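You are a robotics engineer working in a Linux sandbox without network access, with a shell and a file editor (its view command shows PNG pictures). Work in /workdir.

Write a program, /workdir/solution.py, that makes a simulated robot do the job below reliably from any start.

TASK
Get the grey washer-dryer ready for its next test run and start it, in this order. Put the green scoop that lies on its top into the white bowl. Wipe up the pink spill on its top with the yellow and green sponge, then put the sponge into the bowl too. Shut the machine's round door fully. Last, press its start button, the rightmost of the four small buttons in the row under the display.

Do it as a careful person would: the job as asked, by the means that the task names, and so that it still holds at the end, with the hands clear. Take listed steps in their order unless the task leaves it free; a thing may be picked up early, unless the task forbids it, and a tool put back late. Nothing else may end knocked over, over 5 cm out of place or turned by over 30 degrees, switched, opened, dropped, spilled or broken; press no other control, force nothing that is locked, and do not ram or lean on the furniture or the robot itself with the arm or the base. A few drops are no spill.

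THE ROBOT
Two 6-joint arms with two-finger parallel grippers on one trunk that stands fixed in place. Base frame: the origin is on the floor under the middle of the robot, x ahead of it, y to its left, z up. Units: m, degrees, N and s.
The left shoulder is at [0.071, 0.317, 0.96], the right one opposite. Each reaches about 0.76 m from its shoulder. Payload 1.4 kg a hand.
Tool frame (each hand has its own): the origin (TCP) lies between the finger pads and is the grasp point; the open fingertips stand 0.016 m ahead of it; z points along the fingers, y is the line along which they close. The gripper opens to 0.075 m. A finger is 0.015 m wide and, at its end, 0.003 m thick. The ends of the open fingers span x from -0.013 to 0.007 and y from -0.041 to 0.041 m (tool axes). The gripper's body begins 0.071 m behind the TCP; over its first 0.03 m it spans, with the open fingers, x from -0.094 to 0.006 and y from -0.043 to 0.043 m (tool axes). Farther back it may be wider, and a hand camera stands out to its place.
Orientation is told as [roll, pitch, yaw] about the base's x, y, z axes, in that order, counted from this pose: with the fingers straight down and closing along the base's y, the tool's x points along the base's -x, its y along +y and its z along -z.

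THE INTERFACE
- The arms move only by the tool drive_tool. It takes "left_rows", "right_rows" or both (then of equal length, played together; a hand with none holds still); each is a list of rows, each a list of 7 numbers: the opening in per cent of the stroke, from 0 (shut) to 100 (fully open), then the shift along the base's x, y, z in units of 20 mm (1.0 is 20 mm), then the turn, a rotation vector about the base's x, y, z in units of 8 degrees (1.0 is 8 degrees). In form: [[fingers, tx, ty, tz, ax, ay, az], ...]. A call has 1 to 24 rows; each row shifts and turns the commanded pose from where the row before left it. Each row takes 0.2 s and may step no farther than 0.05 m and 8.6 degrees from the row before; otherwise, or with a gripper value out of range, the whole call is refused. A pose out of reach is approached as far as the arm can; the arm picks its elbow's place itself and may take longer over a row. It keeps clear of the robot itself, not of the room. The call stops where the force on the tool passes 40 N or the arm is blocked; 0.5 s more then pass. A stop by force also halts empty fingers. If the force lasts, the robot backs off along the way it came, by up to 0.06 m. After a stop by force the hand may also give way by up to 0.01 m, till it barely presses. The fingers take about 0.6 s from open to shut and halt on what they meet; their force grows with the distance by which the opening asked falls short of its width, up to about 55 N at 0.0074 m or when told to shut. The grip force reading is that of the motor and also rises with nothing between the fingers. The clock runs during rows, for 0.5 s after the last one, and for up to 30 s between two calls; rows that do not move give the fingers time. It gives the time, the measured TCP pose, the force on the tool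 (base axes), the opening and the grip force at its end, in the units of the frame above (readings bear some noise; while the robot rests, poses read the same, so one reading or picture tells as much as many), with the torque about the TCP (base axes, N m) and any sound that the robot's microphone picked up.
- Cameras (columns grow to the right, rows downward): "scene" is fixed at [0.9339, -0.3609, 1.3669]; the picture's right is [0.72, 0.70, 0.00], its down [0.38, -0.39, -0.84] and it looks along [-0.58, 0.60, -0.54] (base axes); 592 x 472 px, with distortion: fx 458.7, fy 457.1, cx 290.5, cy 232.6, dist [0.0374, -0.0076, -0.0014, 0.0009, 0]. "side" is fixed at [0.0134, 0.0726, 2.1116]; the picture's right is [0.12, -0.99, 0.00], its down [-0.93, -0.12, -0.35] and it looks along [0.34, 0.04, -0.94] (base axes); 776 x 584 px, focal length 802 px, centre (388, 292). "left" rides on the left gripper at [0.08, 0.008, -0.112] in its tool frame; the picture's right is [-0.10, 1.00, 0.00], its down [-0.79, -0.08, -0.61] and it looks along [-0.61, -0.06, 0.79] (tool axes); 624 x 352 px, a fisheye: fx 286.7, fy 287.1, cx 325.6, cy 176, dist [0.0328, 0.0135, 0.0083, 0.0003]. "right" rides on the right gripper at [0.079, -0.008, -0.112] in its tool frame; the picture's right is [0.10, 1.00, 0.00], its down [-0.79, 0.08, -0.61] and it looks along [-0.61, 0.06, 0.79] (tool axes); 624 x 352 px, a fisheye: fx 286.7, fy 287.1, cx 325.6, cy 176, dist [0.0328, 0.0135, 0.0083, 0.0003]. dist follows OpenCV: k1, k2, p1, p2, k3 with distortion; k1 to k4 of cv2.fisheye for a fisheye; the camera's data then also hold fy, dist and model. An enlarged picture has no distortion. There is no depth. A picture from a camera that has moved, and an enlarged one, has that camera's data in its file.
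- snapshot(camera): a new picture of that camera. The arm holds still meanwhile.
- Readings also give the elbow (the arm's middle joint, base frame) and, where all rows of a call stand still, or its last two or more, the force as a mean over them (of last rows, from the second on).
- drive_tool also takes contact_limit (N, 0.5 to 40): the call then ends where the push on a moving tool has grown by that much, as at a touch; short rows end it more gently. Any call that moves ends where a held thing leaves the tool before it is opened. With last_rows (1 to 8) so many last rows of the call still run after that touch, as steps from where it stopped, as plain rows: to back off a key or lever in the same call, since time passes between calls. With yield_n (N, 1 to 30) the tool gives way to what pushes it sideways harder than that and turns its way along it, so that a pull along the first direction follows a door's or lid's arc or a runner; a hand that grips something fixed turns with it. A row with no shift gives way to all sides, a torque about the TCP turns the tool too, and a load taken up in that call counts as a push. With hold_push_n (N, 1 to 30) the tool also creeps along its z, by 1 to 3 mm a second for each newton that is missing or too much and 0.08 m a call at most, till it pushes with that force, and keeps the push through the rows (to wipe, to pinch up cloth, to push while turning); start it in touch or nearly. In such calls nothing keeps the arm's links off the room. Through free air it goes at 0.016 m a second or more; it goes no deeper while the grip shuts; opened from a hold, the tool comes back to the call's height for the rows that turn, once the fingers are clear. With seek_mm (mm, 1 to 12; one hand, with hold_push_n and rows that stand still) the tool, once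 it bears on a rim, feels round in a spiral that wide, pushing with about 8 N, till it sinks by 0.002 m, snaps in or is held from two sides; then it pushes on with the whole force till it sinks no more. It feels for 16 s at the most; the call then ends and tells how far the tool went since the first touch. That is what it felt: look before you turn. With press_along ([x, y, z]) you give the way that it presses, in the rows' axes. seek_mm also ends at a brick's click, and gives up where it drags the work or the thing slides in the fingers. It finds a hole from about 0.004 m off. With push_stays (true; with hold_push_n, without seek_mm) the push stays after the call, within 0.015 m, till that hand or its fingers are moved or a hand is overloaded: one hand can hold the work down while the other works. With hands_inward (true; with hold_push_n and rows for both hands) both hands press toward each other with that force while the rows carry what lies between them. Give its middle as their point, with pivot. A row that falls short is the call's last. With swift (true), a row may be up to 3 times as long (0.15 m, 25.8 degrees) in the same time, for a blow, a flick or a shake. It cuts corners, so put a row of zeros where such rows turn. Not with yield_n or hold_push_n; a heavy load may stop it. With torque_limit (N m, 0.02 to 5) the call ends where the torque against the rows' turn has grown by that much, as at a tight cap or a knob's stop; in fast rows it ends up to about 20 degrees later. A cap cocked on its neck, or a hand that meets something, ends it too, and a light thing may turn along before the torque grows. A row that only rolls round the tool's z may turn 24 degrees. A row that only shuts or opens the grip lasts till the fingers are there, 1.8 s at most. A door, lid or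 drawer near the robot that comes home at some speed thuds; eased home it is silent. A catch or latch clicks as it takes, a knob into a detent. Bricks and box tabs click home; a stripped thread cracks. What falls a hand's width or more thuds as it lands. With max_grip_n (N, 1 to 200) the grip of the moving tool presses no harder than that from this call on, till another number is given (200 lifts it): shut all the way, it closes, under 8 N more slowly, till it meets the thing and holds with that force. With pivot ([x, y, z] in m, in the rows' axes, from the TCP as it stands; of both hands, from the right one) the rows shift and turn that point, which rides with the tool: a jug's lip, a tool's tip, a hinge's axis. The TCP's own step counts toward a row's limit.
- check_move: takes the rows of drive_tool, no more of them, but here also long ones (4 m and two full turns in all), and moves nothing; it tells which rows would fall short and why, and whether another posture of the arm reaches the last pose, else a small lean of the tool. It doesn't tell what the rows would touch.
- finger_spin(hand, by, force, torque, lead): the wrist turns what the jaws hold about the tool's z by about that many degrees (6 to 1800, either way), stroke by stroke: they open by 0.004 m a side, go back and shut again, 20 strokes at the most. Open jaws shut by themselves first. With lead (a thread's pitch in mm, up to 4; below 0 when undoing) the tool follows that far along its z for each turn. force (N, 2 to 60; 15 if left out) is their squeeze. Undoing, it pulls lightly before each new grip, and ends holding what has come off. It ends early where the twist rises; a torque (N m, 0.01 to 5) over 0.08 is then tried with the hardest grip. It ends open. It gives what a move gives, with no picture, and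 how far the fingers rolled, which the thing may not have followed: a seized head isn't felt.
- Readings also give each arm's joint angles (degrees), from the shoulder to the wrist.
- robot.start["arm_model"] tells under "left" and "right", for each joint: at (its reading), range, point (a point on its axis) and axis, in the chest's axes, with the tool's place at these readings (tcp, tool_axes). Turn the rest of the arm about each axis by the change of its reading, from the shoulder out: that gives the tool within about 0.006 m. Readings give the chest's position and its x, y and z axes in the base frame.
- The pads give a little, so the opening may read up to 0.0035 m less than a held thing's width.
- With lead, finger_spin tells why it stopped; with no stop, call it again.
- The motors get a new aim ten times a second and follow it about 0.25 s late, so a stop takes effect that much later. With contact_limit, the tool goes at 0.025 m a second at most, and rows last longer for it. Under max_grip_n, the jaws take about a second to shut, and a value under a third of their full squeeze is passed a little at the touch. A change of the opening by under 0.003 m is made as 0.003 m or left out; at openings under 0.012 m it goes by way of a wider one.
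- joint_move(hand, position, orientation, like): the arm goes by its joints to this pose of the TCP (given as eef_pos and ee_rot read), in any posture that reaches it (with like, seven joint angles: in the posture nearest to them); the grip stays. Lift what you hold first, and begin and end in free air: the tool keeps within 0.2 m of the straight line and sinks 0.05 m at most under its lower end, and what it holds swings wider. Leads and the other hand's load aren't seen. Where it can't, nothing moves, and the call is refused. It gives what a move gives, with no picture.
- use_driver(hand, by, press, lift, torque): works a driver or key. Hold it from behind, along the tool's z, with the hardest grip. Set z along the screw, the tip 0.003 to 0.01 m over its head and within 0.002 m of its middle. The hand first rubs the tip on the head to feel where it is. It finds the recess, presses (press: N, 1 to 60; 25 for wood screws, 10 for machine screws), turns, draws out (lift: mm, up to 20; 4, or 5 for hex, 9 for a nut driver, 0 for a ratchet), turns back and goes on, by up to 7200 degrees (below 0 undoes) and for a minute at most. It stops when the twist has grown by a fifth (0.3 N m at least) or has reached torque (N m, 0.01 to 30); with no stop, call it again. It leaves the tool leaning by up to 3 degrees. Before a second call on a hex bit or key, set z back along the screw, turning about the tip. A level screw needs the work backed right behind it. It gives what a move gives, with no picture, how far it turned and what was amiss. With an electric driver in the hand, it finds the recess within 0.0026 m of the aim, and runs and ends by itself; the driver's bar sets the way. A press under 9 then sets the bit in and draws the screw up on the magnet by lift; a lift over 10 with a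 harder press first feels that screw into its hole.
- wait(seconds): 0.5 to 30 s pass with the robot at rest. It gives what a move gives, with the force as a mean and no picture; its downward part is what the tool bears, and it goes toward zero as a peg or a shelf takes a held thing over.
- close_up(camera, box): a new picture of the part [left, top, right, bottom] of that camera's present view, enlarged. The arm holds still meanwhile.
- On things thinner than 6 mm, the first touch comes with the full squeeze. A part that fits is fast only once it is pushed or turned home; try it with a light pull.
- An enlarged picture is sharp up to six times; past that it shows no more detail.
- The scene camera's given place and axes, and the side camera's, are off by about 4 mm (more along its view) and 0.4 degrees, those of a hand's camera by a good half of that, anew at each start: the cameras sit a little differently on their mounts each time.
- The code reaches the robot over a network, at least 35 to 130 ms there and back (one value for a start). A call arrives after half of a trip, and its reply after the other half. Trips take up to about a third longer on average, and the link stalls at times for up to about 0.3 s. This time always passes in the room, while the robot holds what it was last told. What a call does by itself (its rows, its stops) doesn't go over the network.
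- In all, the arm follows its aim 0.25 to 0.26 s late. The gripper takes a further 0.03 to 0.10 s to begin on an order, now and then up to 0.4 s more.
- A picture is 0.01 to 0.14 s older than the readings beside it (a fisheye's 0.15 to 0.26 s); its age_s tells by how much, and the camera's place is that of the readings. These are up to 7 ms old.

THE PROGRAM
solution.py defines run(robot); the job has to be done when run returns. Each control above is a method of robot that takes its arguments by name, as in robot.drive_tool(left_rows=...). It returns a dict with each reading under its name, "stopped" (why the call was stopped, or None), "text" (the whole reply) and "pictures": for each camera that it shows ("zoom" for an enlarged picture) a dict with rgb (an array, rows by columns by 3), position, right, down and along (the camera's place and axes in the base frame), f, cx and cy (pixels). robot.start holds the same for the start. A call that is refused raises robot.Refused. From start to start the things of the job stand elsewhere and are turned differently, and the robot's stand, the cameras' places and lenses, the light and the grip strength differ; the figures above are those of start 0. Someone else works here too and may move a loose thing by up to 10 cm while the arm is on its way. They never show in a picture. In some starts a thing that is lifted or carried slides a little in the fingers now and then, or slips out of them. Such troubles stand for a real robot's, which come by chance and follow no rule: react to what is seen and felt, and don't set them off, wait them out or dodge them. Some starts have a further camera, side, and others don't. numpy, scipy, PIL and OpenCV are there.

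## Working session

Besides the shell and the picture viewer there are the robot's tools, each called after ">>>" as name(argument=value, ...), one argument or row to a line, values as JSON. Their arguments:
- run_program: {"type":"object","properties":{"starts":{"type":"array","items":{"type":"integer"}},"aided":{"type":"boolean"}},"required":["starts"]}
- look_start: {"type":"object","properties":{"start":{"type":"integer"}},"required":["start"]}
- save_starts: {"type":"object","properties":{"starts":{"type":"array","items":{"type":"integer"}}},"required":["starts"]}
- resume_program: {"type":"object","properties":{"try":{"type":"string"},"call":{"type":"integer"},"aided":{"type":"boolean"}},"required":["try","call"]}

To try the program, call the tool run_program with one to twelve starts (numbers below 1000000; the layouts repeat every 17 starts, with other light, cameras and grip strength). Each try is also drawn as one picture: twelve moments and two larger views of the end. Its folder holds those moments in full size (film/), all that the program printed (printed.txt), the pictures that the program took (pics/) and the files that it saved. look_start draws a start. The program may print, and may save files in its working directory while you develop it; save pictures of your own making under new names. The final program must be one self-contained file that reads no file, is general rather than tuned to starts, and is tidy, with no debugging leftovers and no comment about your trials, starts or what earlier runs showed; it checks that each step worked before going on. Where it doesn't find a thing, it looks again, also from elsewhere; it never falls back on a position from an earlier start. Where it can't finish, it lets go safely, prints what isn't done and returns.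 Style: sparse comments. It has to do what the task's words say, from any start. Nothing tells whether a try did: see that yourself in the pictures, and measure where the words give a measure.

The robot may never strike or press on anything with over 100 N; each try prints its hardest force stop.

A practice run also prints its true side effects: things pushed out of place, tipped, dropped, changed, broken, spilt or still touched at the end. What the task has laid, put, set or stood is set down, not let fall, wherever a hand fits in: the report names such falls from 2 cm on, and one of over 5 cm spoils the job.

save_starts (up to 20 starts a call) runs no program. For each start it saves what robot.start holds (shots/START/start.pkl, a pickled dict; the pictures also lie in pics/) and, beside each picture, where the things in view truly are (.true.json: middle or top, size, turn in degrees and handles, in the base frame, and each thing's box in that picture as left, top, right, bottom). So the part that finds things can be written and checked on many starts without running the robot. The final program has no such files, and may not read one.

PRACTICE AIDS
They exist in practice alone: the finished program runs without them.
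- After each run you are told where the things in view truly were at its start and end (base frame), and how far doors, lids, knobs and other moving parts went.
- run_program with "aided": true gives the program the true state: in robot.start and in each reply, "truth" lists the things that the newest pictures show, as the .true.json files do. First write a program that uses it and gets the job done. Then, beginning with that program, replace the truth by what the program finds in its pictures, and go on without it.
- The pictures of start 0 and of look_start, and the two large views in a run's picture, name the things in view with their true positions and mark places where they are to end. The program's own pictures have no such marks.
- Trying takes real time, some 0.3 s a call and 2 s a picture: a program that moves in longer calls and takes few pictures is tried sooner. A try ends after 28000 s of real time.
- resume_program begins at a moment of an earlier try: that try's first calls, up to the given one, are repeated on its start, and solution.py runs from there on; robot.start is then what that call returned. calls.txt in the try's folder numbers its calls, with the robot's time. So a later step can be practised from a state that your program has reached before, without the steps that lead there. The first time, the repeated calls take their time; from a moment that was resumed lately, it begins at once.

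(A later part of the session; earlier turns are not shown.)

View /workdir/dev/m058_end.png

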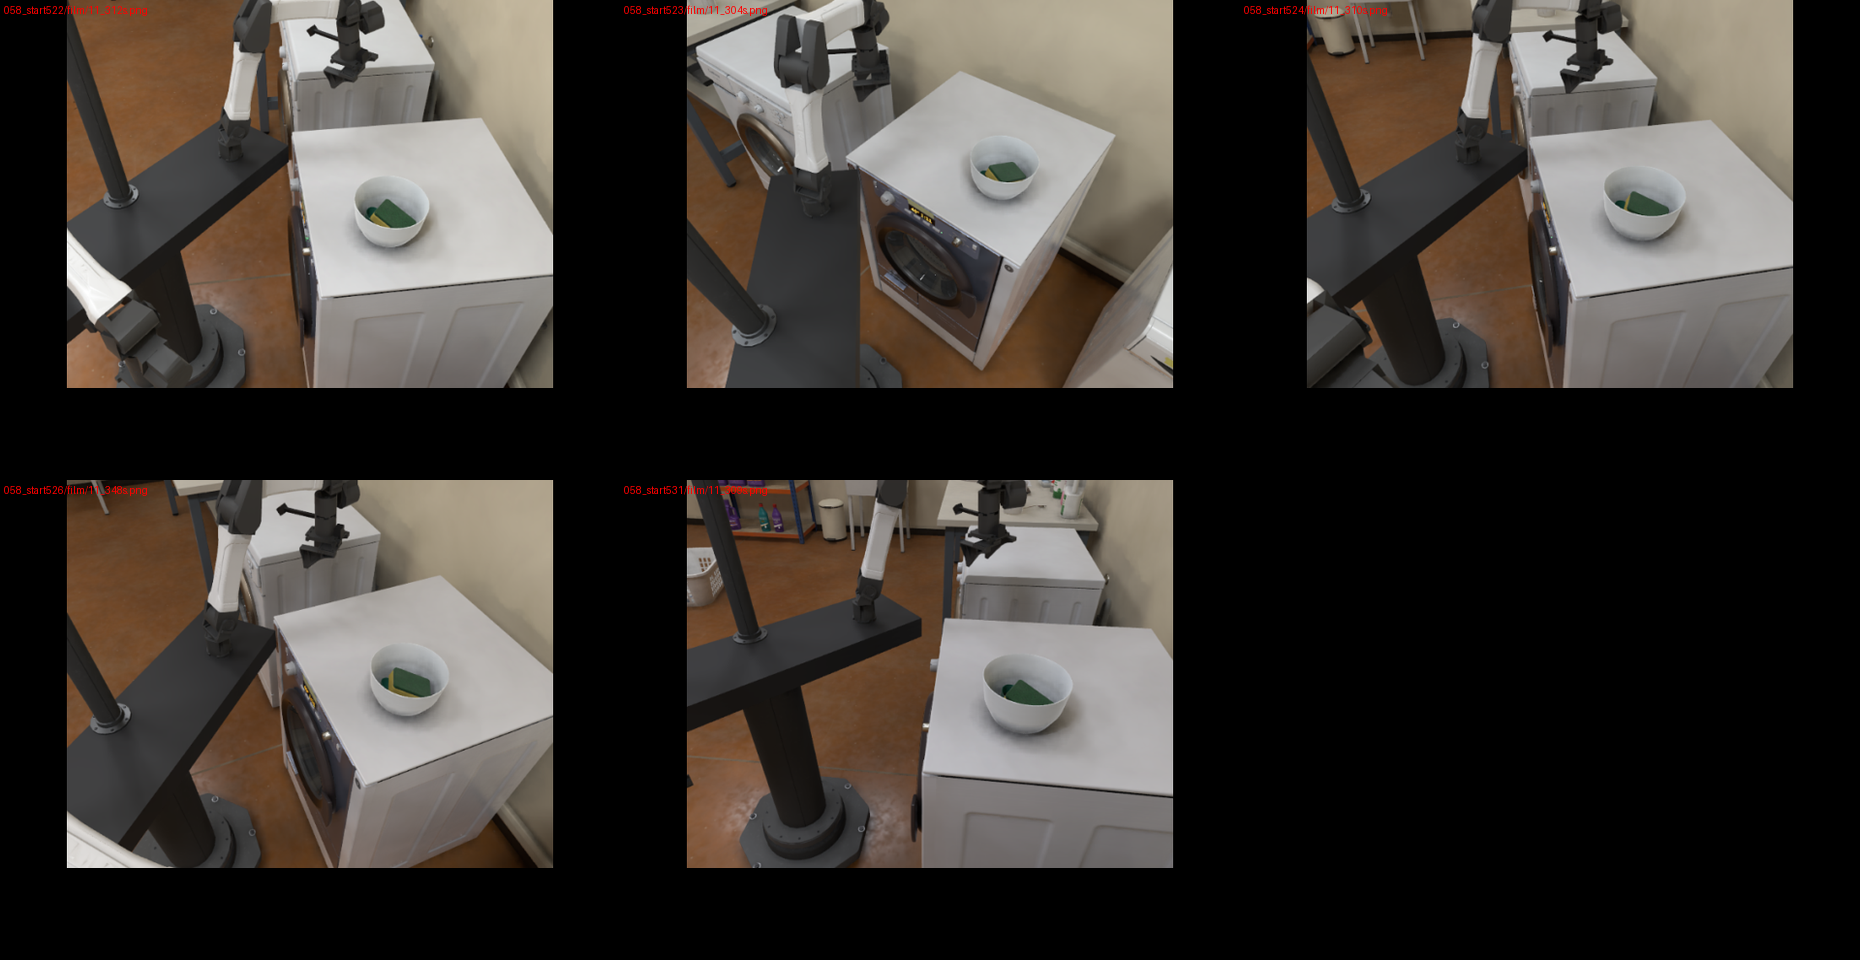

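View /workdir/dev/m058_wipe.png

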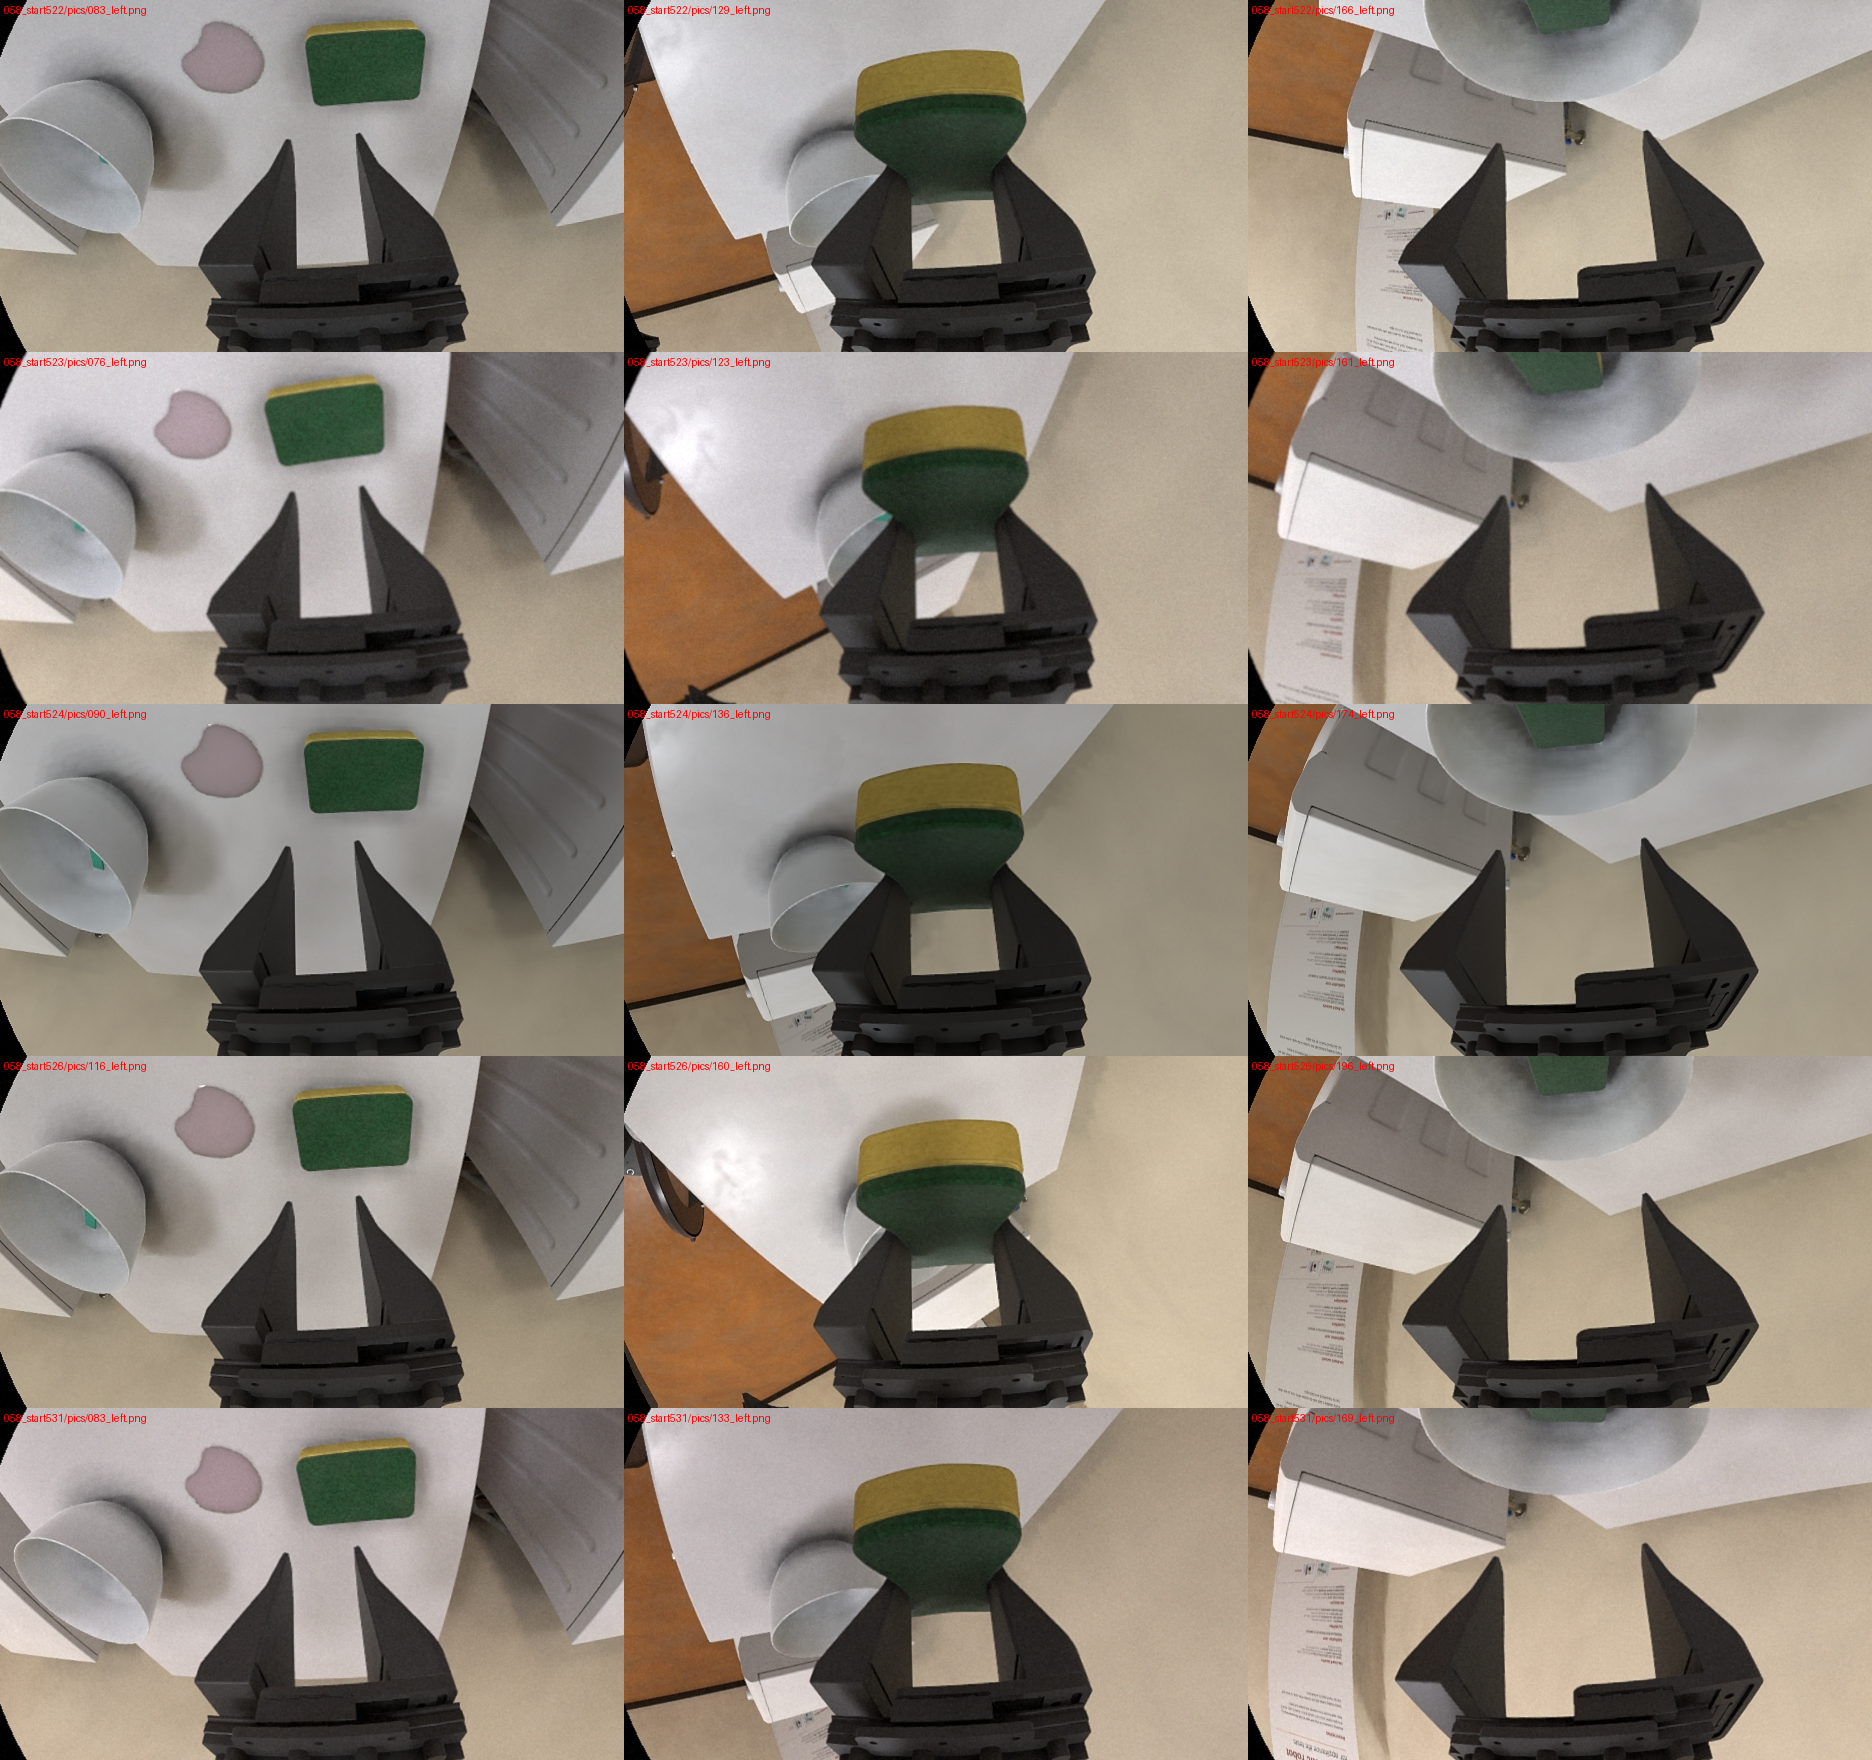

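View /workdir/dev/m058_531.png

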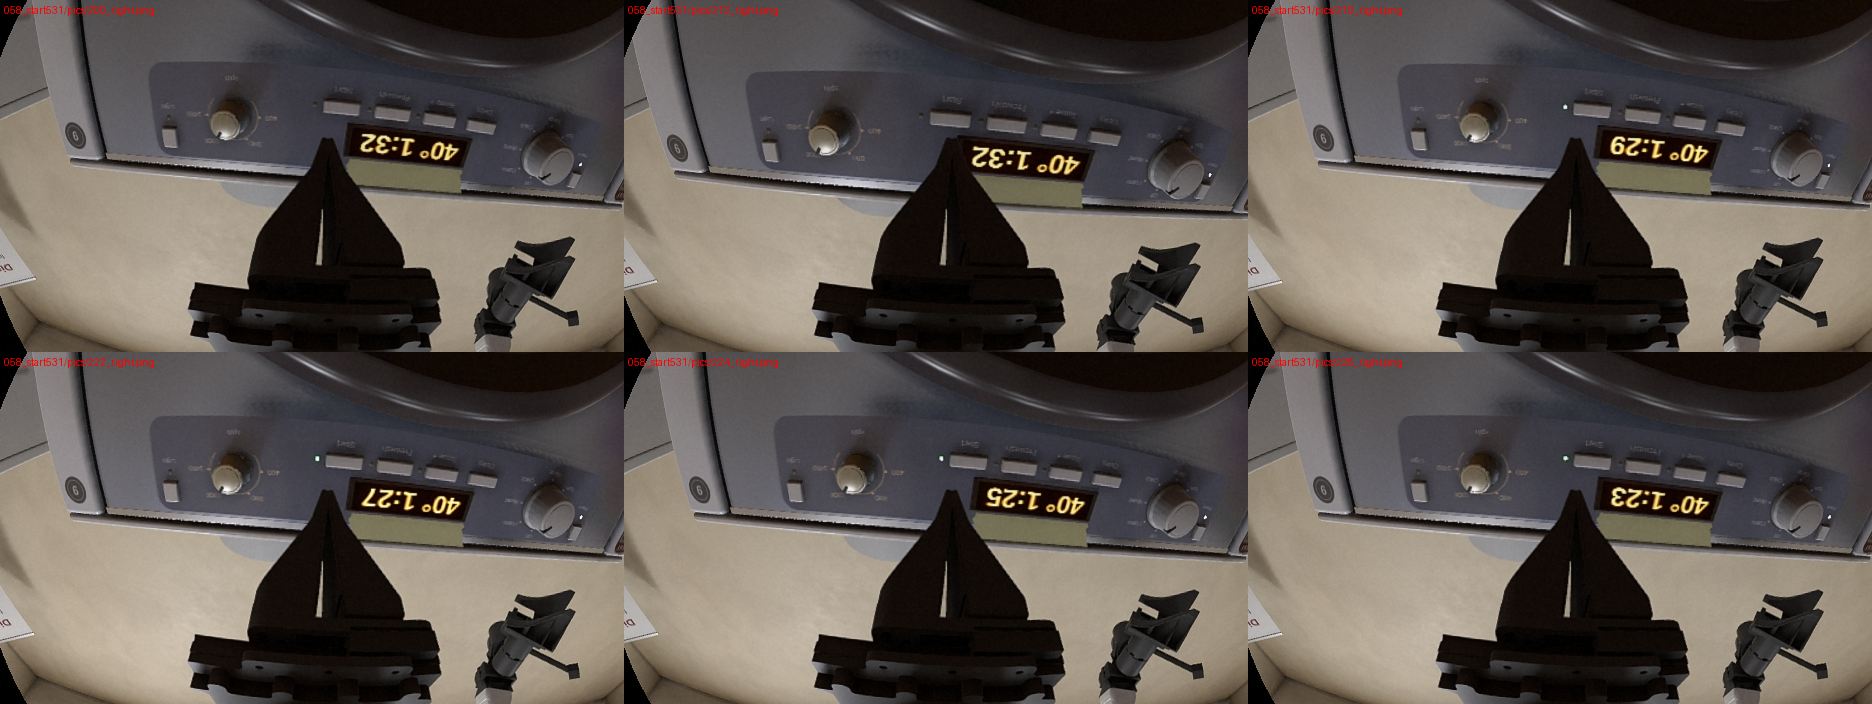

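View /workdir/dev/m058_526.png

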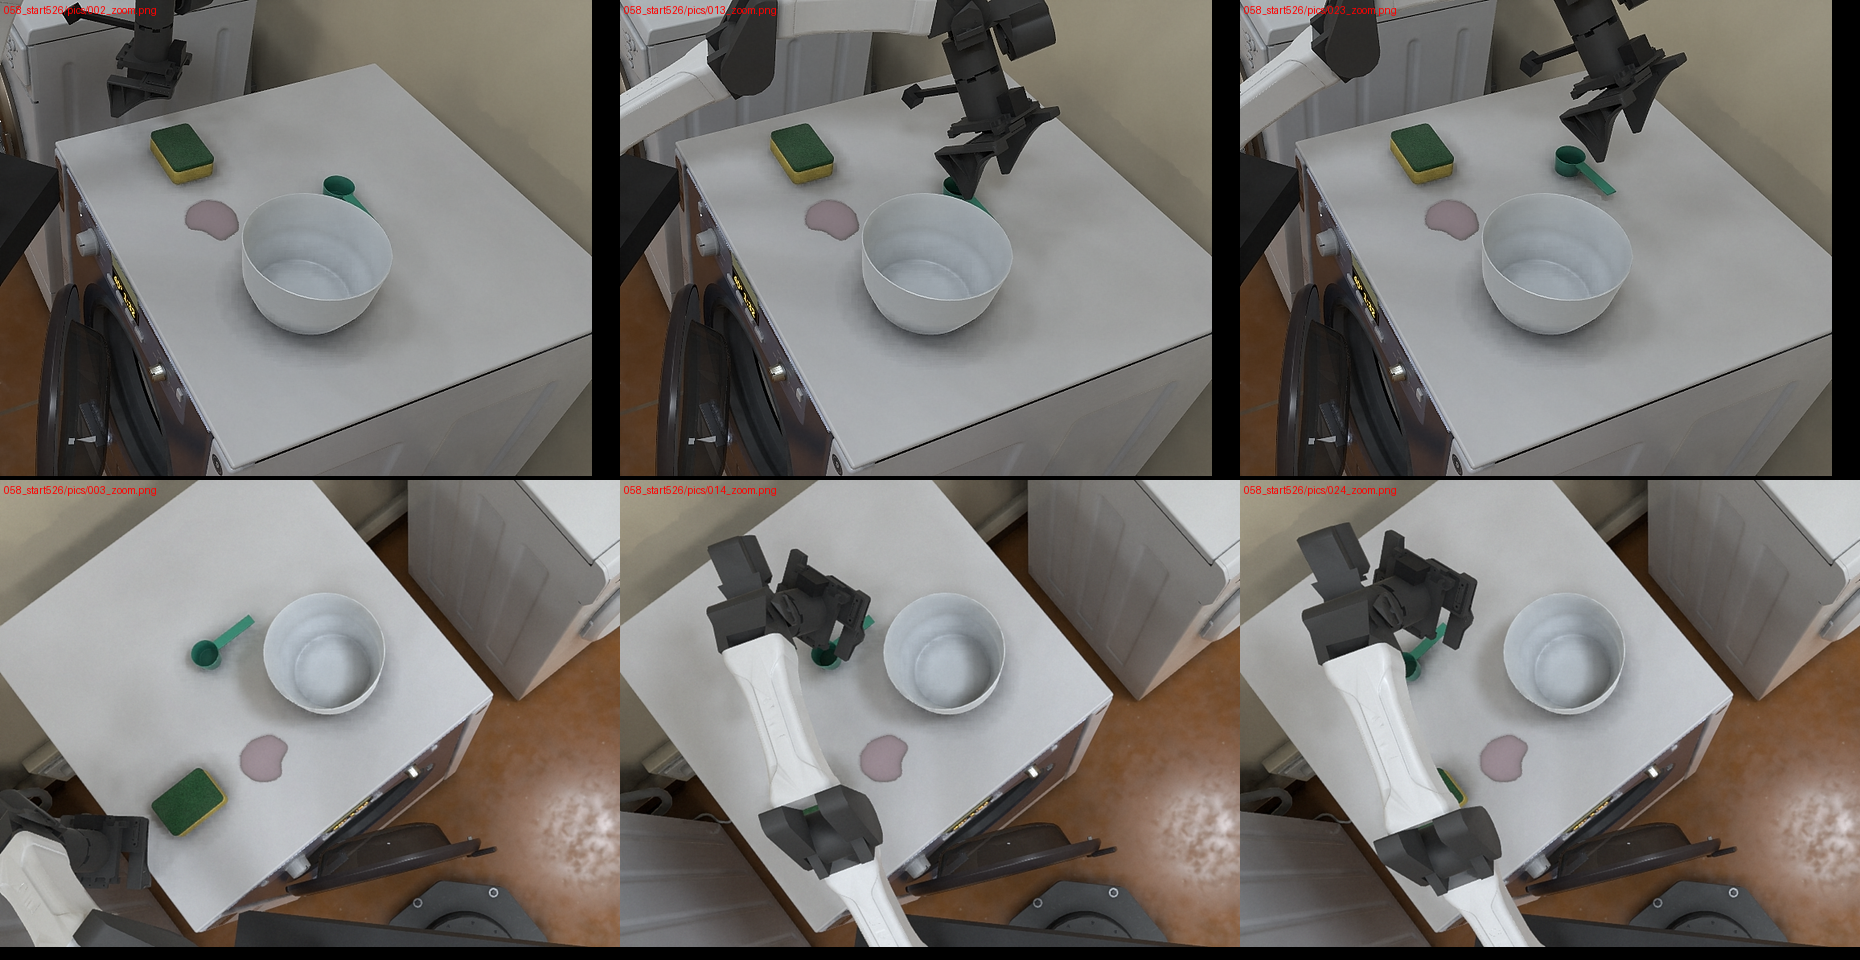

